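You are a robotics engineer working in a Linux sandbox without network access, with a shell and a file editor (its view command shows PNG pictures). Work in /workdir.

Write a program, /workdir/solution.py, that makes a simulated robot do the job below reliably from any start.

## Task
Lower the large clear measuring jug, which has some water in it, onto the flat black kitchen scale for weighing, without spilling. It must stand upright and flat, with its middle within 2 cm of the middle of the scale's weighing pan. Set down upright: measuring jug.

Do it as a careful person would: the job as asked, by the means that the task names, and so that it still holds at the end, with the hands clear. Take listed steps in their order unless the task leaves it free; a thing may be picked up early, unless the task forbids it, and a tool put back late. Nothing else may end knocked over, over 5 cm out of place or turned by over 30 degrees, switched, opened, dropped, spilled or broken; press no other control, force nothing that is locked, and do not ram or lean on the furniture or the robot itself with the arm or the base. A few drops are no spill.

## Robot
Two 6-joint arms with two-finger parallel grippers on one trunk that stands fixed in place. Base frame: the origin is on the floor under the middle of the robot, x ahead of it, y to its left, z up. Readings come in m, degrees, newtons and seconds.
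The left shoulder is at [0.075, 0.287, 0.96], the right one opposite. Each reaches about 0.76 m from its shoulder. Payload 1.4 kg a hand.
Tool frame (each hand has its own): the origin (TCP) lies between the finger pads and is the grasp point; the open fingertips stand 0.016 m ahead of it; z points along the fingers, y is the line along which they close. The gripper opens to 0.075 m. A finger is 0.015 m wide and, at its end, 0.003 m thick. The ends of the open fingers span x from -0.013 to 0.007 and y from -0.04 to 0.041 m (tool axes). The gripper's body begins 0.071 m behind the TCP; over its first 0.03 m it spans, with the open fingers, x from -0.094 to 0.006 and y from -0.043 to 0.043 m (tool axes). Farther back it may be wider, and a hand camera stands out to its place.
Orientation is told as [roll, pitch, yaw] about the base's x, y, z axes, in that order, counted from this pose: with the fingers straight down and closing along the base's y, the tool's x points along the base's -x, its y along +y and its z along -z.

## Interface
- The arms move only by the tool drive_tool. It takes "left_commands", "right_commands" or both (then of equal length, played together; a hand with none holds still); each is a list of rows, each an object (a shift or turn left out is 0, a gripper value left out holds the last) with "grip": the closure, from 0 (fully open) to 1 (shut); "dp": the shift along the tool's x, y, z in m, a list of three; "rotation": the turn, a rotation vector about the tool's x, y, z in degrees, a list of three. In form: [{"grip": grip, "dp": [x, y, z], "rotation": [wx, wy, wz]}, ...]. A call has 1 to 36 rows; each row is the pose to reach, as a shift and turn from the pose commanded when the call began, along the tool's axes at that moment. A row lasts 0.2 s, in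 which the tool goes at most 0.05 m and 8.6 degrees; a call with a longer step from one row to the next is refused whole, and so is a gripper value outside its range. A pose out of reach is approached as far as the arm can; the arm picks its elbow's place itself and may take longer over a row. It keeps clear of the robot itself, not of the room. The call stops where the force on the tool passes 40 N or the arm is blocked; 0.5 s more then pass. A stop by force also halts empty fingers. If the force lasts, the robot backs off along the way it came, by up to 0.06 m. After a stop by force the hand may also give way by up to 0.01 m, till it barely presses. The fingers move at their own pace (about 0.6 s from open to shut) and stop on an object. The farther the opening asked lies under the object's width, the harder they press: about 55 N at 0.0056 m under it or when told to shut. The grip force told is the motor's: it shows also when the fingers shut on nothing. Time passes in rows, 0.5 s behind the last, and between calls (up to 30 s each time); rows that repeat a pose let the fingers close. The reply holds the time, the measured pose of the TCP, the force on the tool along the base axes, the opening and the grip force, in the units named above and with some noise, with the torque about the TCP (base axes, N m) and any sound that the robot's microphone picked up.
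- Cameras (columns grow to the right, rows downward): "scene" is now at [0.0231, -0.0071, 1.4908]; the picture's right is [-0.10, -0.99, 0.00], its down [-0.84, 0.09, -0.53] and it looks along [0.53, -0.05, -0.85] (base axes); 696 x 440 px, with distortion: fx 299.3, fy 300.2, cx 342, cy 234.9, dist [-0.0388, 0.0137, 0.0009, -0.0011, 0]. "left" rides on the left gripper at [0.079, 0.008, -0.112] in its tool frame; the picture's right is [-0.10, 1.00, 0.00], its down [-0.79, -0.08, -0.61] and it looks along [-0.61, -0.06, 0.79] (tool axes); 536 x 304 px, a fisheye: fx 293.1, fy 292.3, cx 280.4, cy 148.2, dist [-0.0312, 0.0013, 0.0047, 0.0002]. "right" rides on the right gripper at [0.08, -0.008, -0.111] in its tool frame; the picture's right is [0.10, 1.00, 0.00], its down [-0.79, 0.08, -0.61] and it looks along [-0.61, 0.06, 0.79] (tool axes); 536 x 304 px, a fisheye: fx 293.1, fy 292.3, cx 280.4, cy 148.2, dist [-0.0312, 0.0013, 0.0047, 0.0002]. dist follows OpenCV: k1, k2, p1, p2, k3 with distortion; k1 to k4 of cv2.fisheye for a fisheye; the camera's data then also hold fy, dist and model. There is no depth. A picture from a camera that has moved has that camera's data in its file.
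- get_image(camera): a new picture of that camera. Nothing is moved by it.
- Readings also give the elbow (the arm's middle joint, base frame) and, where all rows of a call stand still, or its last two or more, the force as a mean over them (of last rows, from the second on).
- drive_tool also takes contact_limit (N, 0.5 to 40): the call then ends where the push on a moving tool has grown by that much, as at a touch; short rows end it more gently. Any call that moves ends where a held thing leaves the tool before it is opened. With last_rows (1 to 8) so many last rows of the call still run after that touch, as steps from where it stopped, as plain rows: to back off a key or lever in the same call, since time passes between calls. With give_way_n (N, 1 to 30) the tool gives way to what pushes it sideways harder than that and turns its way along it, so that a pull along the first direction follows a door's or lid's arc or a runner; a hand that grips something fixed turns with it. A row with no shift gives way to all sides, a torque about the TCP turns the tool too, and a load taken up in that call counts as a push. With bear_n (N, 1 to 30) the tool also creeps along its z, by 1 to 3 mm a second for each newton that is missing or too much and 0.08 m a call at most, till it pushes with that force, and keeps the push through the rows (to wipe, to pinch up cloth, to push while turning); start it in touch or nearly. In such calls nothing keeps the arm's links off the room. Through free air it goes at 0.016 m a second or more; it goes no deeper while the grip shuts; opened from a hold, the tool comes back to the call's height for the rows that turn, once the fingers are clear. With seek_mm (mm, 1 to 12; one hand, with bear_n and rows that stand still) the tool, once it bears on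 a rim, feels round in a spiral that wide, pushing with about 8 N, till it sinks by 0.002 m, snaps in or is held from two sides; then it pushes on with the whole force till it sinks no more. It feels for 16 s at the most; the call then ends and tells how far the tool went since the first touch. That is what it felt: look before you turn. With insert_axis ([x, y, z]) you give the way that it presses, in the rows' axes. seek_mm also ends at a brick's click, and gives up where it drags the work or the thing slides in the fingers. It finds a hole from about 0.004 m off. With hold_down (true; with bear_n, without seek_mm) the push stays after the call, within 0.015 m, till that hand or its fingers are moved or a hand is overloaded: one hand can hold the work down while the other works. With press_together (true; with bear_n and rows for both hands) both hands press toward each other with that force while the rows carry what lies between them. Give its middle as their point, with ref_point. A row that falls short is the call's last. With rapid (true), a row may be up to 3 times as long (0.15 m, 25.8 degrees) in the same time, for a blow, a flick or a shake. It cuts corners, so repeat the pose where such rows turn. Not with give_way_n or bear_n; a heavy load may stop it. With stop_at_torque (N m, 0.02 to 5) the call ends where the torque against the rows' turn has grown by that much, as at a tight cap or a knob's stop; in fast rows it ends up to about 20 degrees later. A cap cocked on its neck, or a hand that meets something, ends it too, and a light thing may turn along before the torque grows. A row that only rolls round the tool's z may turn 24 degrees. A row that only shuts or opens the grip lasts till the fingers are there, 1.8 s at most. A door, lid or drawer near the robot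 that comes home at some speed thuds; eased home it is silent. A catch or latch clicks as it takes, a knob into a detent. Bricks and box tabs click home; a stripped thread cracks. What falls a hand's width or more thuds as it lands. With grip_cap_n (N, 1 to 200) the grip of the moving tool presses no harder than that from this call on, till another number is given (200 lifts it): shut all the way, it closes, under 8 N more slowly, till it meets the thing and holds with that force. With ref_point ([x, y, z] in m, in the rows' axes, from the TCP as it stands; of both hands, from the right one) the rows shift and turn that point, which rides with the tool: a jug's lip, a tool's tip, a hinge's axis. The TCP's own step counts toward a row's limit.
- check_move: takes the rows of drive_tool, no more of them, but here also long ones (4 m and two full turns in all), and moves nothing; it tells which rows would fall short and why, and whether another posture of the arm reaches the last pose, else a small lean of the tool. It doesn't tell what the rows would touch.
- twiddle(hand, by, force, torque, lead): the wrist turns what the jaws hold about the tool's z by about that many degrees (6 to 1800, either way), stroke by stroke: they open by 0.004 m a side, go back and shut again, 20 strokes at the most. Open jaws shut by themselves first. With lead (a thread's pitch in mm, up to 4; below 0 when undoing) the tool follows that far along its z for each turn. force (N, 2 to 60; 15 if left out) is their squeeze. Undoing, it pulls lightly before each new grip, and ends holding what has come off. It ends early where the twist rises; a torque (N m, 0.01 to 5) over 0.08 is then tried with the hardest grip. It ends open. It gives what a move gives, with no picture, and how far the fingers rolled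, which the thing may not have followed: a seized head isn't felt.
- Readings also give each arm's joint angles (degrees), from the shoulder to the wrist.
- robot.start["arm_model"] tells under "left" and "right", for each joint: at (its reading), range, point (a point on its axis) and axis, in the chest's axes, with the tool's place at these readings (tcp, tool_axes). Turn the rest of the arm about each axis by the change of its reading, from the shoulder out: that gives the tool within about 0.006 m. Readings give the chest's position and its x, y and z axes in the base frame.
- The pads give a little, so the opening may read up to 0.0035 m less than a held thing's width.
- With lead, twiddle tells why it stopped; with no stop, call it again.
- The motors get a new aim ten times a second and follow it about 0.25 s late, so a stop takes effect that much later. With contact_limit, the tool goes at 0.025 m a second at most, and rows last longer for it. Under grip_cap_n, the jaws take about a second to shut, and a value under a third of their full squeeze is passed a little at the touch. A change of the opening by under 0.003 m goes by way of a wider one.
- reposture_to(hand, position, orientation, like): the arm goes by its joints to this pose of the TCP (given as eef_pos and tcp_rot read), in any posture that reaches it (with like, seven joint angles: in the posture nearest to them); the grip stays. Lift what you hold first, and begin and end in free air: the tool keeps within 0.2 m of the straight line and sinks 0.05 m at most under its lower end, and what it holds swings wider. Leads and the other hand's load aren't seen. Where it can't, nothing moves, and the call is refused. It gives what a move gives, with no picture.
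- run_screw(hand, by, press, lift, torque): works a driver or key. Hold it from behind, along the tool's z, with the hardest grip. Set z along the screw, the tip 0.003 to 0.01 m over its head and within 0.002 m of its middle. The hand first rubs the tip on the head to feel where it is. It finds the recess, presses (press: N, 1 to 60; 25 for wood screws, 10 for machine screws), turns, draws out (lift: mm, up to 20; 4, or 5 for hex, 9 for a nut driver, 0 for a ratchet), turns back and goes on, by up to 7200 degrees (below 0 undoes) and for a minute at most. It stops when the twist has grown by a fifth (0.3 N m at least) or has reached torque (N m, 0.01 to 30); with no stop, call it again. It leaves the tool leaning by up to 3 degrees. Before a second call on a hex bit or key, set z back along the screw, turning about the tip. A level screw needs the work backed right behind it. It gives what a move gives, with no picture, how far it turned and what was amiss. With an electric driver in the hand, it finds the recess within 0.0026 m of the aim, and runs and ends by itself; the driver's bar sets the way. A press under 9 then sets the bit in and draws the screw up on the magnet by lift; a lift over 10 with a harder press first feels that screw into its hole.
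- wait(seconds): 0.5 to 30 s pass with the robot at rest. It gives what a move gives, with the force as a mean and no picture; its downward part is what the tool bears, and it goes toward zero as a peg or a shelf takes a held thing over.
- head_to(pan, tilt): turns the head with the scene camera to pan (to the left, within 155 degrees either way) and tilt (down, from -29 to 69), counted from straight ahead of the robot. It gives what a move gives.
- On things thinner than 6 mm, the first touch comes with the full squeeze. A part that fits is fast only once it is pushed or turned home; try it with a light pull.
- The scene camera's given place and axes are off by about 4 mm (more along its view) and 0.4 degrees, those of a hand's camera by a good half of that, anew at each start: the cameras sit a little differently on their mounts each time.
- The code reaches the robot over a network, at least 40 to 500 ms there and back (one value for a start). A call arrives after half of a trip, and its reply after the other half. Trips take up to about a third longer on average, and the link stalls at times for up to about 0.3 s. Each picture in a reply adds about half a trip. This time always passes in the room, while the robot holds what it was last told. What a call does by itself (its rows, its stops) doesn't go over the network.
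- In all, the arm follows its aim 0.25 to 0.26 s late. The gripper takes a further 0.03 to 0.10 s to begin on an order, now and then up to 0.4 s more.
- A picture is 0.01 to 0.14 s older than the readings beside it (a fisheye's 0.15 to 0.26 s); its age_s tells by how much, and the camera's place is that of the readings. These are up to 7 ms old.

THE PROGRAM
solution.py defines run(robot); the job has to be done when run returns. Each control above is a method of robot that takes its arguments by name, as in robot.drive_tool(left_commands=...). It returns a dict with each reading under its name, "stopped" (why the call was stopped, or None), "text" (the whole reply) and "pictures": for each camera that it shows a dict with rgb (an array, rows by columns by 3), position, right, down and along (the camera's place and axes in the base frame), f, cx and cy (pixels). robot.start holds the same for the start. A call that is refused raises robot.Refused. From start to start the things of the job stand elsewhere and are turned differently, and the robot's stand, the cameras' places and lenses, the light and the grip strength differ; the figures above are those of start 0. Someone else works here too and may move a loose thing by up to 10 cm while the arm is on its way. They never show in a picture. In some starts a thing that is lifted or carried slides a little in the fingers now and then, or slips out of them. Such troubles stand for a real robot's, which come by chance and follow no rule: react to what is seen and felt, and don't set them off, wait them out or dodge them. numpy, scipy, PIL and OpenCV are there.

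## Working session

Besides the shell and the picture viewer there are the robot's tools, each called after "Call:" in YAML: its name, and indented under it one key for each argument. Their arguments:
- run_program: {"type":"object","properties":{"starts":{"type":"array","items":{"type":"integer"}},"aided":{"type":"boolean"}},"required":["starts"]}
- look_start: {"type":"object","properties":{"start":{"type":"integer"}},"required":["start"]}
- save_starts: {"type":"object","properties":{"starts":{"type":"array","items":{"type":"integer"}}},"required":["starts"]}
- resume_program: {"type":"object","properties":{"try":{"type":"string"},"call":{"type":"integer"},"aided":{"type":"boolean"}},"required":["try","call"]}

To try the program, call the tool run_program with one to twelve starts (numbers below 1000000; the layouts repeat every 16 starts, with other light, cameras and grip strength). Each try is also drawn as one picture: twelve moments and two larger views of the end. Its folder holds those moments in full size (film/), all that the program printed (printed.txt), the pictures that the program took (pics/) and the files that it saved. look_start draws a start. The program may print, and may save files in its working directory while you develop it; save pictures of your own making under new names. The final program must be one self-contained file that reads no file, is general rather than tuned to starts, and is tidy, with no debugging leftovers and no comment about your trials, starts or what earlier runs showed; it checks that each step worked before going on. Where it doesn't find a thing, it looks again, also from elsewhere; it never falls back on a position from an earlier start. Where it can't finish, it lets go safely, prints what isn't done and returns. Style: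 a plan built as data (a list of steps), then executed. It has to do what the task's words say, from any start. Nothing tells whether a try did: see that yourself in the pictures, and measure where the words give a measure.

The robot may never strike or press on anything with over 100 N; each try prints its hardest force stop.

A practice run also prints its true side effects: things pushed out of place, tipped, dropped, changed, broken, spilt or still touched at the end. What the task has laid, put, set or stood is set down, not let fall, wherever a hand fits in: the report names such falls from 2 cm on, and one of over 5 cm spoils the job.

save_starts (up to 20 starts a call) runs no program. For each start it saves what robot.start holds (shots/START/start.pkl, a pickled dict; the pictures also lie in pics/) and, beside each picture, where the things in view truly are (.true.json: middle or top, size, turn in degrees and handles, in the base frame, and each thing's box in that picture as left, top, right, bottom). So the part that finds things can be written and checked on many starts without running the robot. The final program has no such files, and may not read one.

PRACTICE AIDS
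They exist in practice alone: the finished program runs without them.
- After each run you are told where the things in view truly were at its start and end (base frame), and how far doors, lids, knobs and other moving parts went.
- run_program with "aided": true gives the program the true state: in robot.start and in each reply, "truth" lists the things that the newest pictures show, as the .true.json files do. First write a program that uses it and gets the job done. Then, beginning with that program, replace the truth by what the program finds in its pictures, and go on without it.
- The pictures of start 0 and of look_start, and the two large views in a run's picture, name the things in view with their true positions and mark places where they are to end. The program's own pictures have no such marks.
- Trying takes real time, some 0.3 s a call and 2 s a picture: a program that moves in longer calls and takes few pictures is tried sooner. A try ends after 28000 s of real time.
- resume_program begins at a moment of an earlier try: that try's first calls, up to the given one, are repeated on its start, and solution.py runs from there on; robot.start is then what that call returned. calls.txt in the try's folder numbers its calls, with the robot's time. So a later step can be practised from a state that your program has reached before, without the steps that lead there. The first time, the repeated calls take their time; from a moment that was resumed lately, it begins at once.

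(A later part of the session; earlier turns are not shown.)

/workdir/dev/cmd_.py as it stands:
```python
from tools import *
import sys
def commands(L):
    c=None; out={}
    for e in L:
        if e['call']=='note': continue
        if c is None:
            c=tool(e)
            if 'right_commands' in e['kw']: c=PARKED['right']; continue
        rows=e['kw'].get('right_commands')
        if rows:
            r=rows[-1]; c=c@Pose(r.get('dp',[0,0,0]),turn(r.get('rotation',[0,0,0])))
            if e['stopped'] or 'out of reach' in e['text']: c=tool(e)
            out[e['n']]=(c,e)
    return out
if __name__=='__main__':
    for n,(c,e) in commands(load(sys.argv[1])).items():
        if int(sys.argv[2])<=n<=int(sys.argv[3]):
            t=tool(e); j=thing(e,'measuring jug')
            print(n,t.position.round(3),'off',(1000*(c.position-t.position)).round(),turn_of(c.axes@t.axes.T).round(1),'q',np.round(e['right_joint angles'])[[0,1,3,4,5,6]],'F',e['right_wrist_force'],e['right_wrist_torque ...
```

```bash
cd /workdir && cat > /tmp/z.py <<'E'
import cv2,numpy as np
d='runs/030_start210/pics/'
ims=[]
for n in ['025','028','043','051','090','126']:
    im=cv2.imread(d+n+'_scene.png')[160:300,230:440]
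    im=cv2.resize(im,None,fx=3,fy=3,interpolation=cv2.INTER_CUBIC)
    cv2.putText(im,n,(5,20),0,0.7,(0,255,255),2)
    ims.append(im)
cv2.imwrite('/tmp/z210.png',np.vstack([np.hstack(ims[:2]),np.hstack(ims[2:4]),np.hstack(ims[4:])]))
E
python3 /tmp/z.py; cat dev/mk.sh dev/mkfinal.sh dev/wrap.py; cat dev/final.py; ls runs/030_start210/film
```

```text
cd /workdir/dev
cat p1_head.py p2_geom.py p3_vision.py p4_arm.py p5_job.py $1 wrap.py > sol.py; cp sol.py ../solution.py; python3 -c "import sol"
cd /workdir/dev
cat p1_head.py p2_geom.py p3_vision.py p4_arm.py p5_job.py | grep -v "^ *note(" > final.py; cp final.py ../solution.py
python3 -c "import final"; python3 -m pyflakes final.py 2>/dev/null; awk 'length>120{print "long", NR}' final.py; grep -n "note\|truth\|open(" final.py; wc -l final.py


# ---- development logging
import pickle as _pk
np.set_printoptions(precision=4, suppress=True, linewidth=200)
LOG = []
def note(*a, **k):
    print('   #', *[round(float(x), 3) if isinstance(x, (float, np.floating)) else x for x in a])
    LOG.append(dict(call='note', args=[x for x in a if not isinstance(x, Pose)], **{n: (v.position, v.axes) for n, v in k.items() if isinstance(v, Pose)}))
class _Spy:
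    def __init__(s, r): s._r = r; s.start = r.start; s.Refused = r.Refused; s.last = r.start; s.n = 0
    def __getattr__(s, name):
        def f(**k):
            r = getattr(s._r, name)(**k); s.n += 1
            if 'time' in r: s.last = r
            l = s.last
            e = {a: b for a, b in l.items() if a not in ('pictures', 'text', 'arm_model')}; e.update({a: b for a, b in r.items()}); e.update(call=name, kw=k, n=s.n); LOG.append(e)
            j = [t for t in r.get('truth') or [] if t['name'] == 'measuring jug']
            j = (j[0]['centre'], j[0]['yaw'], j[0]['tilt']) if j else ''
            h = 'left' if 'left_commands' in k else 'right'
            snd = [x for x in r['text'].split('\n') if 'sound' in x or 'heard' in x]
            if name in ('drive_tool', 'wait'): print(' ', s.n, h[0], l['time'], l[h + '_eef_pos'], l[h + '_tcp_rot'], 'F', l[h + '_wrist_force'], 'g', l[h + '_finger_gap'], l[h + '_grip_force'], j, r['stopped'] or '', *snd)
            else: print(' ', s.n, name, *k.values())
            return r
        return f
_run = run
def run(robot):
    import io, contextlib, traceback
    out = io.StringIO()
    with contextlib.redirect_stdout(out):
        try: _run(_Spy(robot))
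        except Exception: print('CRASH', traceback.format_exc().replace('\n  ', '\n'))
    open('trace.txt', 'w').write(out.getvalue()); _pk.dump(LOG, open('log.pkl', 'wb'))
    print('\n'.join(l for l in out.getvalue().split('\n') if l[:1] not in ' ='))
"""Stand the measuring jug on the middle of the kitchen scale's pan.

The head camera finds jug and scale by fitting their outlines to its picture.
The right hand puts one finger through the handle and pinches it from the side,
so that the pads' faces, not their friction, keep the jug level. It carries the
jug just high enough to clear the scale and lowers it onto the pan.
"""

from collections import namedtuple
from contextlib import suppress

import cv2
import numpy as np
from scipy.spatial.transform import Rotation

UP = np.array([0.0, 0.0, 1.0])
TABLE_Z = 0.78
WORK_AREA = ((0.34, 0.92), (-0.62, 0.50))

# The jug's frame: origin in the middle of its foot, x toward the handle, z up.
JUG_HEIGHT = 0.145
FOOT_RADIUS = 0.0488
RIM_RADIUS = 0.0583
SPOUT_LENGTH = 0.0115
WATER_LEVEL = 0.042
WATER_RADIUS = 0.052
HANDLE_HALF_WIDTH = 0.0118
HANDLE_HALF_THICKNESS = 0.0055
HANDLE_SPINE = np.array(
    [(x, 0, 0.134) for x in (0.063, 0.068, 0.072)]
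    + [(0.077 + 0.019 * np.sin(a), 0, 0.115 + 0.019 * np.cos(a)) for a in np.linspace(0, np.pi / 2, 5)]
    + list(np.linspace((0.0958, 0, 0.108), (0.0935, 0, 0.038), 11)))
NUMBERED_MARKS = (0.0345, 0.0652, 0.094, 0.1208)  # heights of the red graduation
PLAIN_MARKS = (0.018, 0.050, 0.0795, 0.1075)
JUG_MIDDLES = np.array([(0, 0, 0), (0.0135, 0, 0)])  # of the body alone, and of the body with its handle

# The scale's frame: origin in the middle of its underside, x away from the display.
SCALE_HALF = np.array([0.110, 0.085])
SCALE_HEIGHT = 0.018
PAN_MIDDLE = np.array([0.018, 0.0, SCALE_HEIGHT])

# ---------------------------------------------------------------- geometry

def unit(v):
    return v / (np.linalg.norm(v, axis=-1, keepdims=True) + 1e-12)


def wrap(degrees):
    return (degrees + 180) % 360 - 180


def turn(rotation_vector):
    return Rotation.from_rotvec(rotation_vector, degrees=True).as_matrix()


def turn_of(matrix):
    return Rotation.from_matrix(matrix).as_rotvec(degrees=True)


def yaw_turn(degrees):
    return turn(np.multiply.outer(degrees, UP))


def grid(*axes):
    return np.stack(np.meshgrid(*axes, indexing="ij"), -1).reshape(-1, len(axes))


class Pose:
    """A rigid pose, or a batch of them along the first axis."""

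    def __init__(self, position, axes=np.eye(3)):
        self.position = np.array(position, float)
        self.axes = np.array(axes, float)

    def __matmul__(self, other):
        return Pose(self.at(other.position), self.axes @ other.axes)

    def __getitem__(self, index):
        return Pose(self.position[index], self.axes[index])

    def at(self, point):
        return self.position + np.einsum("...ij,...j->...i", self.axes, point)

    def inverse(self):
        return Pose(-np.einsum("...ji,...j->...i", self.axes, self.position), np.swapaxes(self.axes, -1, -2))

    def shifted(self, shift):
        return Pose(self.position + shift, self.axes)

    def toward(self, other, share):
        return Pose(self.position + share * (other.position - self.position),
                    turn(share * turn_of(other.axes @ self.axes.T)) @ self.axes)

    def distance(self, other):
        return np.linalg.norm(other.position - self.position, axis=-1)

    def angle(self, other):
        return np.linalg.norm(turn_of(other.axes @ self.axes.T), axis=-1)

    @property
    def yaw(self):
        return np.degrees(np.arctan2(self.axes[1, 0], self.axes[0, 0]))

    @property
    def tilt(self):
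        return np.degrees(np.arccos(np.clip(self.axes[2, 2], -1, 1)))


def standing(places, z):
    """Upright poses at height z from rows of (x, y, yaw)."""
    places = np.asarray(places, float)
    return Pose(places * [1, 1, 0] + np.multiply.outer(z, UP), yaw_turn(places[..., 2]))


def place_of(pose):
    return np.array([*pose.position[:2], pose.yaw])


def tool_pose(position, roll_pitch_yaw):
    return Pose(position, Rotation.from_euler("xyz", roll_pitch_yaw, degrees=True).as_matrix() * [-1, 1, -1])


def pointing(position, heading, dip):
    """A tool pose whose fingers point along a heading, dipped under the horizontal."""
    return tool_pose(position, [0, dip - 90, heading])


def maximise(score, guess, spread, rounds=12, samples=160):
    """Cross-entropy search; score maps rows of parameters to numbers."""
    random = np.random.default_rng(0)
    mean, covariance = np.array(guess, float), np.diag(np.square(spread))
    for _ in range(rounds):
        rows = random.multivariate_normal(mean, covariance, samples)
        steps = rows[np.argsort(-score(rows))[:samples // 8]] - mean
        covariance = 0.25 * covariance + 0.75 * steps.T @ steps / len(steps)
        mean = mean + steps.mean(0)
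    return mean, float(score(mean[None])[0])


# ---------------------------------------------------------------- vision

# An edge that runs anticlockwise round a thing as the camera sees it, with the darker side within.
# A clear one bounds clear plastic, which darkens a light backdrop but lightens a dark one.
Curve = namedtuple("Curve", "points clear faint", defaults=(True, False))


class View:
    """One picture with its camera model."""

    def __init__(self, picture):
        self.rgb = np.asarray(picture["rgb"], np.float32)
        self.position = np.array(picture["position"], float)
        self.axes = np.array([picture[name] for name in ("right", "down", "along")], float)
        self.focal = np.array([picture["f"], picture.get("fy", picture["f"])])
        self.centre = np.array([picture["cx"], picture["cy"]])
        self.distortion = np.array(picture.get("dist", np.zeros(5)), float)
        self.fisheye = picture.get("model") == "fisheye"
        self.grey = self.rgb.mean(2)
        self.visible = np.ones_like(self.grey)
        self.backdrop = np.ones_like(self.grey)
        self._maps = {}

    def project(self, points):
        x, y, z = np.moveaxis((points - self.position) @ self.axes.T, -1, 0)
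        k = self.distortion
        if self.fisheye:
            radius = np.hypot(x, y) + 1e-9
            angle = np.arctan2(radius, z)
            gain = angle * np.polyval([*k[3::-1], 1], angle ** 2) / radius
            u, v = x * gain, y * gain
        else:
            x, y = x / np.maximum(z, 0.05), y / np.maximum(z, 0.05)
            square = x * x + y * y
            gain = np.polyval([k[4], k[1], k[0], 1], square)
            u = x * gain + 2 * k[2] * x * y + k[3] * (square + 2 * x * x)
            v = y * gain + 2 * k[3] * x * y + k[2] * (square + 2 * y * y)
        return np.stack([u, v], -1) * self.focal + self.centre

    def pixels(self, poses, points):
        """Where points of a thing appear, for each of a batch of its poses."""
        return self.project(poses.position[:, None] + points @ np.swapaxes(poses.axes, -1, -2))

    @staticmethod
    def sample(image, pixels):
        return cv2.remap(image, pixels.astype(np.float32), None, cv2.INTER_LINEAR)

    def paint(self, image, solid, value, border=1):
        hull = cv2.convexHull(np.round(self.project(solid)).astype(np.int32))
        cv2.fillConvexPoly(image, hull, value)
        cv2.polylines(image, [hull], True, 0, border)

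    def hide_gripper(self, tool, gap):
        """Leave out what the gripper covers in its own camera's picture."""
        tip = grid((-0.007, 0.007), (0, 0.003), (0.016,))
        root = grid((-0.06, 0.007), (0, 0.033), (-0.058,))
        finger = np.vstack([tip, root]) + [0, gap / 2, 0]
        body = grid((-0.094, 0.006), (-0.05, 0.05), (-0.1, -0.06))
        for solid in (finger, finger * [1, -1, 1], body):
            self.paint(self.visible, tool.at(solid), 0, border=8)

    def mark_scale(self, scale):
        """Note where the black scale is the backdrop."""
        self.paint(self.backdrop, scale.at(grid(*np.outer(SCALE_HALF, (-1, 1)), (0.005, SCALE_HEIGHT))), -1, border=4)
        self._maps.clear()

    def edges(self, blur, clear, faint):
        """Gradients toward the inside of things, scaled by the local contrast.

        On the table that is the darker, less red side. On the black scale only brightness tells.
        With faint, strong edges on the table count for little: a single clear wall never makes them.
        """
        if (blur, clear, faint) not in self._maps:
            log_rgb = np.log(cv2.GaussianBlur(self.rgb, (0, 0), blur) + 12)

            def gradient(mix, floor, faint):
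                down, right = np.gradient(log_rgb @ np.float32(mix) * blur / floor)
                energy = 1 + cv2.GaussianBlur(right ** 2 + down ** 2, (0, 0), 2 * blur)[..., None]
                return np.dstack([right, down]) / (energy / 2 if faint else np.sqrt(energy))

            darker, greener = ((-0.6, -0.4, 0), 0.02), ((-1, 0.8, 0.2), 0.011)
            on_table = gradient(*darker, faint) + gradient(*greener, faint)
            on_scale = gradient(*darker, False) * (-1.5 if clear else 1.5)
            backdrop = (self.backdrop * self.visible)[..., None]
            self._maps[blur, clear, faint] = np.float32(on_table * (backdrop > 0) + on_scale * (backdrop < 0))
        return self._maps[blur, clear, faint]

    def red_print(self, blur):
        """Up to 1 on small things that are redder than their surroundings."""
        if blur not in self._maps:
            red = np.log(cv2.GaussianBlur(self.rgb, (0, 0), 0.7) + 12) @ np.float32([1, -1.7, 0.7])
            red = np.maximum(red - cv2.GaussianBlur(red, (0, 0), 12) - 0.04, 0) * self.visible
            self._maps[blur] = np.tanh(cv2.GaussianBlur(red, (0, 0), blur) * blur / 0.25)
        return self._maps[blur]

    def match(self, poses, outline, blur):
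        """Mean edge strength along the curves of an outline, for each of a batch of poses."""
        strengths = []
        for curve in outline:
            pixels = self.pixels(poses, curve.points)
            along, middles = unit(np.diff(pixels, axis=1)), (pixels[:, 1:] + pixels[:, :-1]) / 2
            edge = self.sample(self.edges(blur, curve.clear, curve.faint), middles)
            strengths.append(edge[..., 0] * along[..., 1] - edge[..., 1] * along[..., 0])
        return np.hstack(strengths).mean(1)


def ring(angle, radius, z):
    return np.stack(np.broadcast_arrays(radius * np.cos(angle), radius * np.sin(angle), z), -1)


def wall_radius(z):
    return FOOT_RADIUS + (RIM_RADIUS - FOOT_RADIUS) * z / JUG_HEIGHT


def outlook(eye):
    """The bearing of each eye from the jug's axis, and how far round the wall it sees to either side."""
    graze = np.arccos(np.clip(wall_radius(eye[:, 2:]) / np.hypot(eye[:, :1], eye[:, 1:2]), -1, 1))
    return np.arctan2(eye[:, 1:2], eye[:, :1]), graze


def water(eye):
    bearing, graze = outlook(eye)
    sweep = np.linspace(-1, 1, 19)
    near, far = ring(np.array([bearing + graze * sweep, bearing + np.pi + (np.pi - graze) * sweep]),
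                     WATER_RADIUS, WATER_LEVEL)
    return [Curve(near, clear=False), Curve(far)]


def foot(eye):
    bearing, graze = outlook(eye)
    return [Curve(ring(bearing + graze * np.linspace(-1, 1, 17), FOOT_RADIUS, 0.002))]


def walls(eye):
    bearing, graze = outlook(eye)
    heights = np.linspace(0.004, JUG_HEIGHT - 0.01, 19)
    return [Curve(ring(bearing + side * graze, wall_radius(heights), heights)[:, ::side]) for side in (1, -1)]


def rim(eye):
    bearing, graze = outlook(eye)
    sweep = np.linspace(-1, 1, 19)
    arcs = np.array([bearing + np.pi + (np.pi - graze) * sweep, bearing - graze * sweep])
    spout = SPOUT_LENGTH * np.exp(-((arcs % (2 * np.pi) - np.pi) / 0.3) ** 2)
    return [Curve(arc, faint=True) for arc in ring(arcs, RIM_RADIUS + spout, JUG_HEIGHT)]


def handle(eye):
    """The two edges of the handle, a bent bar of oval section."""
    across = np.array([0.0, 1.0, 0.0])
    face = np.cross(unit(np.gradient(HANDLE_SPINE, axis=0)), across)
    ray = eye[:, None] - HANDLE_SPINE
    mix = unit(np.stack([HANDLE_HALF_WIDTH * (ray * face).sum(-1), -HANDLE_HALF_THICKNESS * ray[..., 1]], -1))
    edge = HANDLE_HALF_WIDTH * mix[..., :1] * across + HANDLE_HALF_THICKNESS * mix[..., 1:] * face
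    return [Curve((HANDLE_SPINE + edge)[:, ::-1], faint=True), Curve(HANDLE_SPINE - edge, faint=True)]


BODY = (water, foot, walls, rim)
PROFILE = (foot, walls, rim, handle)


def jug_match(view, jugs, blur, parts):
    """How well a batch of jug poses explains the picture, going by these parts of the jug."""
    eye = jugs.inverse().at(view.position)
    return view.match(jugs, [curve for part in parts for curve in part(eye)], blur)


def marks_match(view, jugs, blur):
    """How red the picture is where a batch of jug poses puts the graduation."""
    ticks = np.r_[-113:-96:2, -92:-80:2.2]
    degrees, z = np.vstack([grid(ticks, NUMBERED_MARKS), grid(ticks[:5], PLAIN_MARKS)]).T
< truncated lines 350-671 >
...g in the tool's frame: when gripped, and when last seen
        self.in_handle = self.holding = self.done = False

    # ---- looking

    def picture(self, camera):
        return View(self.robot.get_image(camera=camera)["pictures"][camera])

    def sight(self, expected, slack):
        view = self.picture(self.arm.side)
        view.hide_gripper(self.arm.pose, self.arm.gap)
        return sight_jug(view, self.arm.pose, expected, slack)

    def sight_standing(self, slack):
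        seen = self.sight(self.sighted, slack) or self.sight(self.sighted, 1.5 * slack)
        if seen is None:
            raise Setback("the hand camera does not see the jug where it should be")
        self.confirm_jug()
        self.sighted = seen

    def glance(self, expected, aloft=False):
        """Keep up with the scale, and give the jug's pose if the head camera sees it near the expected one."""
        view = self.picture("scene")
        moved = follow_scale(view, self.scale)
        if moved is not None:
            self.scale = moved
            self.final_yaw = self.best_yaw(self.grip.dip)[0]
        view.mark_scale(self.scale)
        return follow_jug(view, expected, aloft)

    def confirm_jug(self):
        seen = self.glance(self.jug)
        if seen is None or seen.distance(self.jug) > 0.008:
            raise Setback("the jug is no longer where it was")

    def check_hold(self):
        """Feel that the jug is still held, and see where it is. Short of the scale, a slide calls for a new grip."""
        if self.arm.gap < HANDLE_GAPS[0]:
            raise Setback("the jug is slipping out of the fingers")
        unslid = self.arm.pose @ self.gripped
        seen = self.glance(unslid, aloft=True)
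        if seen is not None:
            self.jug, self.in_hand = seen, self.arm.pose.inverse() @ seen
        if seen is None or seen.distance(unslid) > (0.04 if self.over_scale(seen.position) > 0 else 0.022):
            raise Setback("the jug has slid too far in the fingers")

    # ---- reckoning

    def over_scale(self, points):
        """How far points lie within the scale's outline; below 0 outside it."""
        beyond = np.abs(self.scale.inverse().at(points)[..., :2]) - SCALE_HALF
        return -np.linalg.norm(np.maximum(beyond, 0), axis=-1) - np.minimum(beyond.max(-1), 0)

    def off_scale(self, points):
        """The level direction in which points get away from the scale soonest."""
        falls = [self.over_scale(points) - self.over_scale(points + step) for step in 1e-4 * np.eye(3)]
        return unit(np.stack(falls, -1))

    def resting(self, places):
        """How the jug rests at rows of (x, y, yaw): on the table, on the scale, or aslant on the scale's edge."""
        feet = places * [1, 1, 0]
        depth = self.over_scale(feet)
        slope = SCALE_HEIGHT / (FOOT_RADIUS + np.abs(depth)) * ((-FOOT_RADIUS < depth) & (depth <= 0))
        upright = standing(places, TABLE_Z + SCALE_HEIGHT * (depth > 0) + FOOT_RADIUS * slope)
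        lean = turn(np.cross(UP, self.off_scale(feet)) * np.degrees(np.arcsin(slope))[..., None])
        return Pose(upright.position, lean @ upright.axes)

    def on_pan(self, yaw):
        return Pose(self.scale.at(PAN_MIDDLE), yaw_turn(yaw)) @ Pose(-JUG_MIDDLES.mean(0))

    def hand_for(self, jug, height):
        """The hand's pose that holds the jug upright at this place, its foot that high over the table."""
        return standing(place_of(jug), TABLE_Z + height) @ self.in_hand.inverse()

    def best_yaw(self, dip):
        """The jug's turn on the pan that suits the arm best, with the leeway that it leaves."""
        yaws = self.jug.yaw + np.arange(-30, 41, 10)
        loaded = Grip(dip - 4, 0).pose().shifted([0, 0.015, 0.07])
        leeways = np.array([self.arm.leeway(self.on_pan(yaw) @ loaded) for yaw in yaws])
        best = np.argmax(np.minimum(leeways, 10) - 0.05 * np.abs(wrap(yaws - EASY_YAW)))
        return yaws[best], leeways[best]

    # ---- steps

    def stand_back(self):
        """From whatever state: stand the jug down, leave its handle and take both hands out of the way."""
        if self.holding:
            self.put_aside()
        if self.in_handle:
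            self.let_go()
        homeward = self.arm.command.toward(PARKED[self.arm.side], 0.15)
        climb = TABLE_Z + SAFE_HEIGHT - homeward.position[2]
        if climb > 0:
            self.arm.move(homeward.shifted(climb * UP), rest=0)
        for arm in (self.arm, self.idle_arm):
            if arm.command.distance(PARKED[arm.side]) > 0.01:
                arm.move(PARKED[arm.side])

    def survey(self):
        """Find scale and jug in one picture, so that the camera's own error cancels between them."""
        for pan, tilt in HEAD_ANGLES:
            self.robot.head_to(pan=pan, tilt=tilt)
            view = self.picture("scene")
            scale = find_scale(view, self.scale)
            if scale is None:
                continue
            self.scale = scale
            view.mark_scale(scale)
            self.jug = find_jug(view, self.resting)
            if self.jug is not None:
                misses = np.linalg.norm(self.jug.at(JUG_MIDDLES) - self.scale.at(PAN_MIDDLE), axis=1)
                self.done = misses.max() < CENTRED
                return
        raise Setback("the jug and the scale are not both in sight")

    def choose_grip(self):
        """Take a grip that reaches the jug with the camera off the table, and the pan too, or else nearly.

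        Shallow grips hold less well, and in steep ones the fingers' roots brush the handle's top.
        """
        placings = {dip: self.best_yaw(dip) for dip in {grip.dip for grip in GRIPS}}

        def merit(grip):
            pick, place = self.arm.leeway(self.jug @ grip.pose(0.035)), placings[grip.dip][1]
            reach = min(10, pick + 5, max(place, 0)) + 0.2 * np.clip(place, -15, 0)
            clearance = (self.jug @ grip.pose()).at(CAMERA_CORNER)[2] - TABLE_Z
            steepness = 0.2 * abs(grip.dip - 16) + max(grip.dip - 23 - 600 * grip.short, 0)
            return reach + 1500 * min(clearance - 0.011, 0) - 500 * grip.short - steepness

        self.grip = max(GRIPS, key=merit)
        self.final_yaw = placings[self.grip.dip][0]
        if self.arm.leeway(self.jug @ self.grip.pose(), margins=0) < 0:
            raise Setback("the jug's handle is out of reach")

    def approach(self):
        self.arm.set_gap(Arm.OPEN)
        above = pointing([0.11, -0.075, SAFE_HEIGHT], 90, self.grip.dip + 10)
        for station in (above, above.toward(LOOK, 0.5), LOOK):
            self.confirm_jug()
            self.arm.move(self.jug @ station, speed=0.15)
        self.sighted = self.jug
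        self.sight_standing(FIRST_SLACK)
        self.arm.set_gap(ENTRY_GAP)
        self.arm.move(self.sighted @ self.grip.pose(0.035), speed=0.06, rest=2)

    def enter_handle(self):
        for _ in range(4):
            self.sight_standing(NEAR_SLACK)
            entry = self.sighted @ self.grip.pose(0.031)
            miss = (self.arm.pose.position - entry.position) @ self.sighted.axes
            if np.all(np.abs(miss) < (0.004, 0.01, 0.005)):
                break
            self.arm.settle(entry, speed=0.03)
        else:
            raise Setback("the fingers do not line up with the handle")
        self.in_handle = True
        self.arm.steer(self.sighted @ self.grip.pose(0.012), speed=0.03)
        self.arm.settle(self.sighted @ self.grip.pose(), speed=0.02)
        self.sight_standing(GRIP_SLACK)
        miss = (self.sighted.inverse() @ self.arm.pose).position - self.grip.pose().position
        if np.any(np.abs(miss) > (0.009, 0.006, 0.012)):
            raise Setback("the handle is not between the pads")

    def pinch_handle(self):
        self.arm.set_gap(0.008, rows=5)
        self.arm.set_gap(0)
        if not HANDLE_GAPS[0] < self.arm.gap < HANDLE_GAPS[1]:
            raise Setback("the fingers did not shut on the handle")
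        self.jug = self.glance(self.jug) or self.jug
        self.gripped = self.in_hand = self.arm.pose.inverse() @ self.jug
        self.holding = True

    def hoist(self):
        """Take the weight bit by bit, righting the jug as it rises; past the arm's safe lead, finish in one go."""
        start = self.arm.pose
        level = self.hand_for(start @ self.in_hand, SCALE_HEIGHT)
        for _ in range(24):
            lack = level.position[2] - self.arm.pose.position[2]
            if SCALE_HEIGHT - lack > CLEAR_HEIGHT:
                return
            if self.arm.gap < HANDLE_GAPS[0]:
                break
            target = level.toward(start, np.clip((lack - 0.008) / max(level.distance(start), 0.01), 0, 1))
            target.position[2] = level.position[2] + CARRY_HEIGHT - SCALE_HEIGHT
            headroom = self.arm.headroom
            self.arm.steer(target, rise=min(headroom, 0.008) if headroom > 0.002 else 0.025,
                           overshoot=0.3 if headroom < 0.014 else 0, speed=0.025, spin=8, rest=0)
        raise Setback("the jug does not come up")

    def lift(self):
        self.hoist()
        self.check_hold()

    def carry(self):
        """Go in short stretches, looking after each, and pass the scale's edge only when high enough."""
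        for _ in range(24):
            here = standing(place_of(self.jug), TABLE_Z + SCALE_HEIGHT)
            goal = self.on_pan(self.final_yaw) @ Pose(-LANDING_SHIFT)
            if here.distance(goal) < 0.004:
                return
            ahead = here.toward(goal, min(1, 0.05 / here.distance(goal)))
            past_edge = self.over_scale(here.position) > FOOT_RADIUS / 2
            at_edge = not past_edge and self.over_scale(ahead.position) > -FOOT_RADIUS - 0.015
            if at_edge and self.jug.position[2] < TABLE_Z + CLEAR_HEIGHT - 0.002:
                self.lift()
            else:
                self.arm.steer(self.hand_for(ahead, CLEAR_HEIGHT if past_edge else CARRY_HEIGHT),
                               rise=min(0.006, self.arm.headroom), speed=0.05, spin=12)
                self.check_hold()
        raise Setback("the jug does not get over the pan")

    def lower(self):
        """Sink to what is under the jug, then ease the arm until it bears none of the weight."""
        jug = self.arm.pose @ self.in_hand
        target = self.hand_for(jug, SCALE_HEIGHT * (self.over_scale(jug.position) > 0))
        loaded = self.arm.lead[2]
        for _ in range(12):
            drop = self.arm.pose.position[2] - target.position[2]
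            if drop < 0.003 or self.arm.lead[2] < max(loaded - 0.025, 0.005):
                break
            self.arm.steer(target.shifted((drop - 0.008) * UP), speed=0.02, spin=8, rest=0)
        for _ in range(14):
            share = min(1, 0.015 / max(self.arm.lead[2], 1e-3))
            self.arm.move(self.arm.command.toward(self.arm.pose.shifted(-0.003 * UP), share), speed=0.025, rest=0)
            if share == 1 and self.arm.lead[2] < 0.003:
                self.holding = False
                return
        raise Setback("the jug does not come to rest")

    def seat(self):
        """Loosen the pinch and sink while the jug yields, so that one that hangs askew comes down without rocking."""
        self.arm.set_gap(0, rows=2, squeeze=5)
        sink = 0.022
        for _ in range(8):
            height = self.arm.pose.position[2]
            self.arm.move(self.arm.command.shifted(-sink * UP), speed=0.012)
            sink = height - self.arm.pose.position[2]
            if sink < 0.0015:
                self.arm.move(self.arm.pose.shifted(-0.004 * UP), speed=0.03)
                return
        raise Setback("the hand keeps sinking")

    def leave_edge(self):
        """Bring the held jug wholly over the table or wholly over the scale, whichever is nearer."""
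        for _ in range(8):
            jug = self.arm.pose @ self.in_hand
            depth = self.over_scale(jug.position)
            if not -FOOT_RADIUS - 0.012 < depth < FOOT_RADIUS / 2:
                return
            ways = ring(np.arange(16) * np.pi / 8, 0.025, 0)
            way = ways[np.argmax(np.sign(depth) * self.over_scale(jug.position + ways))]
            self.hoist()
            self.arm.steer(self.hand_for(jug.shifted(way), CARRY_HEIGHT), rise=0.006, speed=0.04, spin=12)

    def put_aside(self):
        """Stand the jug down where it is, unless it has left the fingers."""
        if self.arm.gap > EMPTY_GAP:
            with suppress(Setback):
                self.leave_edge()
            self.lower()
            self.seat()
        self.holding = False

    def let_go(self):
        if self.arm.gap < EMPTY_GAP:
            self.arm.set_gap(0.004)
        elif self.arm.gap < 0.02:
            self.arm.set_gap(0.016, rows=4)
            self.arm.set_gap(ENTRY_GAP)
            if self.arm.gap < 0.02:
                raise Setback("the fingers do not open")
        backward = -unit(self.arm.pose.axes[:, 2] * [1, 1, 0])
        self.arm.move(self.arm.pose.shifted(0.035 * (backward + ENTRY_SLOPE * UP)), speed=0.04, rest=0)
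        self.in_handle = False
        self.arm.move(self.arm.command.shifted(0.03 * backward + 0.02 * UP) @ Pose(np.zeros(3), turn([0, 8, 0])),
                      speed=0.08, rest=0)

    def verify(self):
        self.survey()
        if not self.done:
            raise Setback("the jug is not on the middle of the pan")


Step = namedtuple("Step", "purpose action")

PLAN = [
    Step("clear the head camera's view", Job.stand_back),
    Step("find the scale and the jug", Job.survey),
    Step("choose the grip", Job.choose_grip),
    Step("bring the hand up to the handle", Job.approach),
    Step("put a finger through the handle", Job.enter_handle),
    Step("pinch the handle", Job.pinch_handle),
    Step("lift the jug", Job.lift),
    Step("carry the jug over the pan", Job.carry),
    Step("lower the jug onto the pan", Job.lower),
    Step("seat the jug flat", Job.seat),
    Step("let go of the handle", Job.let_go),
    Step("take the hands clear", Job.stand_back),
    Step("check that the jug stands on the middle of the pan", Job.verify),
]


def execute(job, plan):
    """Take the steps in their order until the job is done or one of them fails."""
    for step in plan:
        try:
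            step.action(job)
        except (Setback, job.robot.Refused) as trouble:
            print(f"Could not {step.purpose}: {trouble}")
            return
        if job.done:
            return


def run(robot):
    job = Job(robot)
    for _ in range(ATTEMPTS):
        execute(job, PLAN)
        if job.done:
            print("Done: the jug stands on the middle of the scale's pan.")
            return
    execute(job, [Step("let go and stand back", Job.stand_back)])
    print("Not done: the jug is not seen standing on the middle of the scale's pan.")
00_0s.png
01_11s.png
02_20s.png
03_36s.png
04_55s.png
05_66s.png
06_77s.png
07_90s.png
08_114s.png
09_121s.png
10_131s.png
11_151s.png
```

View /tmp/z210.png

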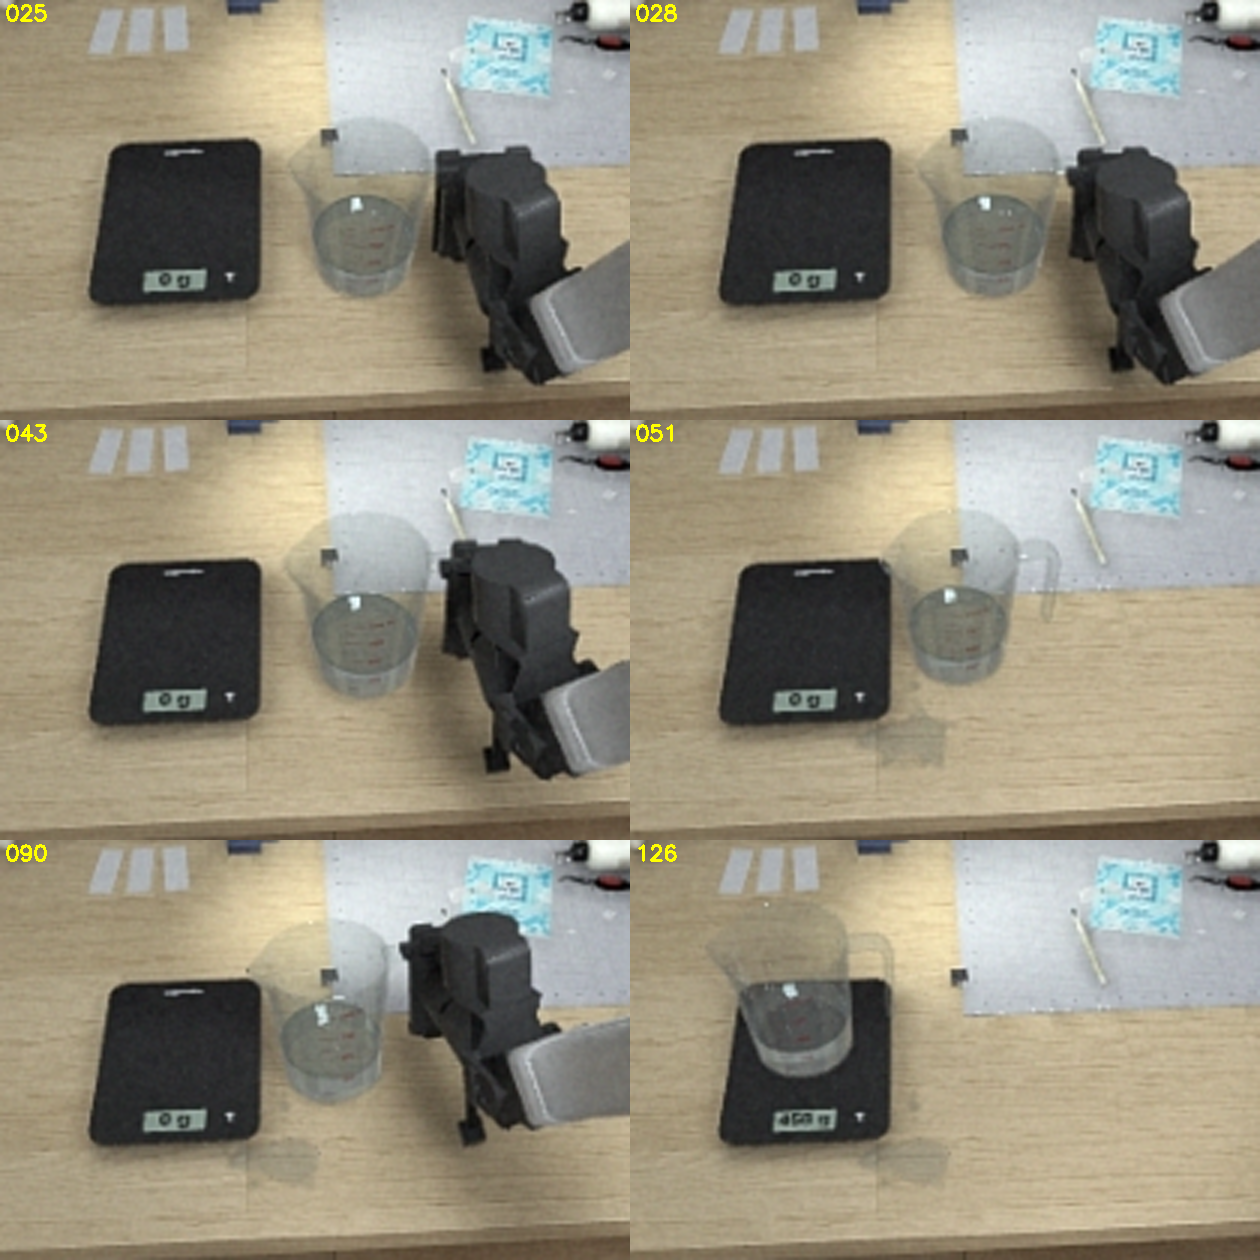

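```bash
cd /workdir && cp solution.py dev/final_run030.py && sh dev/mk.sh && cat dev/tr.py | head -40
```

```text
from cmd_ import *
import sys
L=load(sys.argv[1]); a=int(sys.argv[2]); b=int(sys.argv[3]) if len(sys.argv)>3 else 999
C=commands(L); n=0; tj=None
I=lambda v,k=1:' '.join(str(int(round(x*k))) for x in v)
for e in L:
    n=e.get('n',n); tj=truejug(e) or tj
    if not a<=n<=b: continue
    if e['call']=='note':
        if e['args'][0] in ('find_scale','follow_scale','display'): continue
        if e['args'][0]=='held':
            J=Pose(*e['jug']); m=np.array([0.0135,0,0.0722])
            print('  # held',I(J.position,1000),'tilt %.1f'%J.tilt,*(('err',I(J.at(m)-tj.at(m),1000)) if tj else ())); continue
        print('  #',*[I(x,1000) if isinstance(x,np.ndarray) and abs(x).max()<0.2 else I(x) if isinstance(x,np.ndarray) and e['args'][0] in('sight','slide') else np.round(x,3 if isinstance(x,np.ndarray) else 2) if isinstance(x,(np.ndarray,float)) else x for x in e['args']],sep=' ')
    elif n in C and e['call']=='drive_tool':
        c=C[n][0]; t=tool(e); j=thing(e,'measuring jug')
        print(n,I(t.position,1000),'d%.0f'%np.degrees(np.arcsin(-t.axes[2,2])),'|off',I(c.position-t.position,1000),',',I(turn_of(c.axes@t.axes.T)),'|g',round(e['right_finger_gap']*1000,1),'|jug',*((I(j['centre'],1000),int(j['yaw']),j['tilt']) if j else ()),(e['stopped'] or '')[:60],*[x for x in e['text'].split('\n') if 'sound' in x or 'heard' in x])
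```

Call:
run_program:
  starts: [210]
  aided: true

```text
start 210: the program ran to its end; ended at 86 s after 67 calls; force stops 0; side effects: none; picture: runs/031_start210/film.png
truly, at the start (base frame, m): measuring jug middle [0.573, -0.074, 0.852], turned -90.0 degrees; kitchen scale pan top [0.648, 0.13, 0.798], turned -90.0 degrees; kitchen scale tare button middle [0.544, 0.075, 0.799], slid to -0.0 (shut 0.0, open 0.002); kitchen scale middle [0.63, 0.13, 0.789], turned -90.0 degrees
truly, at the end (base frame, m): measuring jug middle [0.655, 0.123, 0.87], turned -88.0 degrees; kitchen scale pan top [0.648, 0.13, 0.798], turned -90.0 degrees
truly, parts that move: kitchen scale tare button slides from 0 (shut) to 2 (open) mm: -0 at the start, -0 to -0 on the way, -0 at the end; ribbon bow turns from -9 (shut) to 60 (open) degrees: -4.5 at the start, -4.5 to -4.5 on the way, -4.5 at the end; card front turns from 0 (shut) to 172 (open) degrees: -0 at the start, -0 to -0 on the way, -0 at the end; ribbon bow turns from -4 (shut) to 60 (open) degrees: 0 at the start, 0 to 0 on the way, 0 at the end; tweezer grip turns from 0 (shut) to 4 (open) degrees: -0 at the start, -0 to -0 on the way, -0 at the end; punch lever turns from 0 (shut) to 16 (open) degrees: -0 at the start, -0 to -0 on the way, -0 at the end
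Done: the jug stands on the middle of the scale's pan.
```

```bash
cd /workdir && cat > solution.py <<'E'
def run(robot):
    s = robot.start
    print(s["text"][:1500]); print("STOPPED", s["stopped"])
    for cam in ("right", "scene"):
        r = robot.get_image(camera=cam)
        print([(t["name"], t.get("centre"), t.get("yaw"), t.get("tilt")) for t in r.get("truth") or [] if "jug" in t["name"]])
E
cd dev && python3 tr.py 031_start210 24 70
```

```text
  # follow 0 1 0 1.46
  # grip miss -1 -2 0
  # == pinch the handle
25 568 -153 869 d15 |off -1 -2 -4 , -2 0 0 |g 9.9 |jug 573 -72 853 -89 1 
26 568 -152 869 d15 |off 0 -3 -4 , -2 0 0 |g 9.7 |jug 573 -72 853 -89 1 
  # follow 1 2 0 1.53
  # == lift the jug
28 568 -152 870 d15 |off 0 -3 2 , -2 0 0 |g 9.7 |jug 573 -72 853 -89 1 
29 567 -153 873 d16 |off 1 -2 8 , -1 -1 0 |g 9.7 |jug 572 -73 854 -90 2 
30 566 -154 874 d16 |off 3 0 15 , 0 -2 0 |g 9.7 |jug 571 -74 855 -90 2 
31 566 -153 876 d16 |off 5 2 21 , 1 -3 0 |g 9.7 |jug 570 -74 855 -89 3 
32 565 -153 876 d16 |off 8 3 28 , 2 -5 0 |g 9.7 |jug 570 -75 855 -89 3 
33 565 -154 876 d16 |off 11 4 36 , 3 -6 0 |g 9.7 |jug 569 -75 855 -89 3 
34 565 -154 877 d16 |off 14 6 44 , 5 -7 0 |g 9.7 |jug 569 -75 856 -89 3 
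35 565 -154 877 d16 |off 17 8 51 , 6 -8 0 |g 9.7 |jug 569 -75 856 -90 3 
36 571 -151 886 d15 |off 14 8 48 , 5 -8 0 |g 9.7 |jug 576 -73 866 -90 1 
37 569 -151 896 d15 |off 13 8 46 , 5 -8 0 |g 9.7 |jug 574 -73 877 -90 2 
38 567 -152 903 d15 |off 14 8 47 , 6 -8 0 |g 9.7 |jug 571 -74 883 -90 2 
  # follow -2 0 -4 1.52
  # held 564 -57 810 tilt 0.4 err -7 4 -1
  # == carry the jug over the pan
40 582 -109 910 d15 |off 16 11 46 , 6 -8 0 |g 9.7 |jug 587 -33 889 -89 3 
  # follow -1 -2 -3 1.12
  # held 579 -16 817 tilt 0.8 err -8 5 0
42 601 -66 909 d15 |off 15 13 47 , 7 -8 -1 |g 9.7 |jug 607 11 887 -89 3 
  # follow -2 -2 -5 1.17
  # held 598 28 814 tilt 0.7 err -9 4 -1
44 618 -19 910 d15 |off 15 13 50 , 8 -8 -1 |g 9.7 |jug 624 57 886 -89 3 
  # follow -2 -2 -5 0.82
  # held 614 74 814 tilt 0.7 err -10 5 1
46 635 27 901 d15 |off 14 13 53 , 8 -7 -1 |g 9.7 |jug 642 102 877 -89 3 
  # follow -2 -4 -7 0.9
  # held 632 118 804 tilt 0.8 err -10 3 -1
48 642 46 905 d15 |off 12 13 53 , 8 -7 -1 |g 9.7 |jug 650 122 882 -90 2 
  # follow -2 -4 -6 0.85
  # held 640 139 811 tilt 0.3 err -10 3 1
  # == lower the jug onto the pan
50 642 46 897 d15 |off 13 13 53 , 8 -7 -1 |g 9.7 |jug 649 122 873 -90 3 
51 643 47 897 d15 |off 12 13 45 , 8 -7 -1 |g 9.7 |jug 651 123 874 -90 2 
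52 644 48 894 d14 |off 10 11 40 , 7 -6 0 |g 9.7 |jug 652 124 873 -90 2 
53 645 47 894 d14 |off 5 8 24 , 4 -4 0 |g 9.7 |jug 652 124 872 -90 2 
54 645 47 893 d14 |off 2 4 8 , 2 -1 0 |g 9.7 |jug 652 124 872 -90 2 
55 644 46 891 d14 |off 0 0 -2 , 0 0 0 |g 9.7 |jug 652 124 872 -90 1 
  # == seat the jug flat
56 644 46 891 d15 |off 1 0 -1 , 0 -1 0 |g 9.9 |jug 653 124 872 -91 1 
57 649 47 887 d13 |off -4 0 -19 , -1 1 1 |g 9.9 |jug 655 123 870 -89 0 
58 650 47 887 d12 |off -5 -1 -23 , -1 2 1 |g 9.9 |jug 655 123 870 -88 0 
59 650 46 888 d12 |off -1 1 -5 , 0 0 0 |g 9.9 |jug 655 123 870 -88 0 
  # == let go of the handle
60 651 46 888 d12 |off -1 2 -5 , 0 0 0 |g 15.6 |jug 655 123 870 -88 0 
61 651 46 888 d12 |off -1 2 -5 , 0 0 0 |g 30.6 |jug 655 123 870 -88 0 
62 617 43 885 d13 |off -1 2 10 , 1 -1 0 |g 30.6 |jug 655 123 870 -88 0 
63 589 43 908 d20 |off -3 1 7 , 0 0 0 |g 30.6 |jug 655 123 870 -88 0 
  # == take the hands clear
64 551 -28 972 d25 |off -2 -1 3 , 0 0 0 |g 30.6 |jug 655 123 870 -88 0 
65 339 -449 1029 d55 |off 1 -1 1 , 0 0 1 |g 30.6 |jug 655 123 870 -88 0 
  # == check that the jug stands on the middle of the pan
  # find_jug [  0.646   0.139 -88.827] 1.1 1.23
  # misses 8 8
```

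Call:
resume_program:
  try: "030_start210"
  call: 40
  aided: true

```text
start 210: the program ran to its end; ended at 52 s after 2 calls; force stops 0; side effects: something was spilt; picture: runs/032_start210/film.png
truly, at the start (base frame, m): measuring jug middle [0.573, -0.074, 0.852], turned -90.0 degrees; kitchen scale pan top [0.648, 0.13, 0.798], turned -90.0 degrees; kitchen scale tare button middle [0.544, 0.075, 0.799], slid to -0.0 (shut 0.0, open 0.002); kitchen scale middle [0.63, 0.13, 0.789], turned -90.0 degrees
truly, at the end (base frame, m): measuring jug middle [0.617, -0.039, 0.852], turned -82.0 degrees; kitchen scale pan top [0.648, 0.13, 0.798], turned -90.0 degrees; kitchen scale tare button middle [0.544, 0.075, 0.799], slid to -0.0 (shut 0.0, open 0.002); wax pick middle [0.787, -0.187, 0.79], turned 99.0 degrees; kitchen scale middle [0.63, 0.13, 0.789], turned -90.0 degrees; ribbon bow middle [0.884, -0.202, 0.789], turned to -4.5 degrees (shut -9.0, open 60.0); ribbon bow middle [0.888, -0.233, 0.792], turned to 0.0 degrees (shut -4.0, open 60.0); christmas card middle [0.878, -0.262, 0.786], turned -103.0 degrees; card front middle [0.879, -0.262, 0.788], turned to -0.0 degrees (shut 0.0, open 172.0); feathery paper snowflake middle [0.837, -0.382, 0.786], turned -72.0 degrees; pick cap middle [0.841, -0.429, 0.791], turned 69.0 degrees; nozzle cap middle [0.928, -0.346, 0.811], turned -10.0 degrees; tweezer grip middle [0.886, -0.396, 0.796], turned to -0.0 degrees (shut 0.0, open 4.0); tweezers middle [0.888, -0.389, 0.791], turned -99.0 degrees; pointed paper snowflake middle [0.861, -0.428, 0.786], turned -70.0 degrees
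truly, parts that move: kitchen scale tare button slides from 0 (shut) to 2 (open) mm: -0 at the start, -0 to -0 on the way, -0 at the end; ribbon bow turns from -9 (shut) to 60 (open) degrees: -4.5 at the start, -4.5 to -4.5 on the way, -4.5 at the end; card front turns from 0 (shut) to 172 (open) degrees: -0 at the start, -0 to -0 on the way, -0 at the end; ribbon bow turns from -4 (shut) to 60 (open) degrees: 0 at the start, 0 to 0 on the way, 0 at the end; tweezer grip turns from 0 (shut) to 4 (open) degrees: -0 at the start, -0 to -0 on the way, -0 at the end
time: 51.1
left_eef_pos: [0.2193, 0.4506, 1.0326]
left_tcp_rot: [0.8, 0.2, 0.3]
left_wrist_force: [-1.7, -1.1, -1.2]
left_wrist_torque: [0.04, 0.02, 0.0]
left_finger_gap: 0.075
left_grip_force: 0.1
left_joint angles: [-36.1, -3.4, 0.0, 96.0, 87.1, 90.8, -35.8]
left_elbow: [0.063, 0.3021, 1.224]
right_eef_pos: [0.5954, -0.0983, 0.9392]
right_tcp_rot: [13.0, -80.6, -10.2]
right_wrist_force: [-1.4, -0.9, -1.6]
right_wrist_torque: [-0.11, 0.1, 0.07]
right_finger_gap: 0.0
right_grip_force: 36.9
right_joint angles: [26.9, 31.7, 0.0, 112.2, -43.9, 113.7, 6.2]
right_elbow: [0.2021, -0.2281, 1.1849]
right joints allow a turn about the tool's z of: [110.0, -120.0]
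chest position: [-0.0001, 0.0001, 0.9599]
chest axes: [[1.0, 0.0, 0.0], [0.0, 1.0, 0.0], [0.0, 0.0, 1.0]]
head pan, tilt: [-2.9, 51.1]
STOPPED None
[('measuring jug', [0.617, -0.039, 0.852], -82.0, 0)]
[('measuring jug', [0.617, -0.039, 0.852], -82.0, 0)]
```

```bash
cd /workdir && sh dev/mkfinal.sh && cmp solution.py runs/030_start210/solution.py && echo same-as-run-030; ls runs | tail -5; ls runs/032_start210 runs/032_start210/pics runs/032_start210/film
```

```text
954 final.py
same-as-run-030
030_start7309
030_start7310
030_start7311
031_start210
032_start210
runs/032_start210:
calls.txt
film
film.png
pics
printed.txt
solution.py

runs/032_start210/film:
00_0s.png
01_6s.png
02_11s.png
03_17s.png
04_22s.png
05_29s.png
06_35s.png
07_40s.png
08_46s.png
09_51s.png
10_51s.png
11_52s.png

runs/032_start210/pics:
051_right.json
051_right.png
052_scene.json
052_scene.png
```

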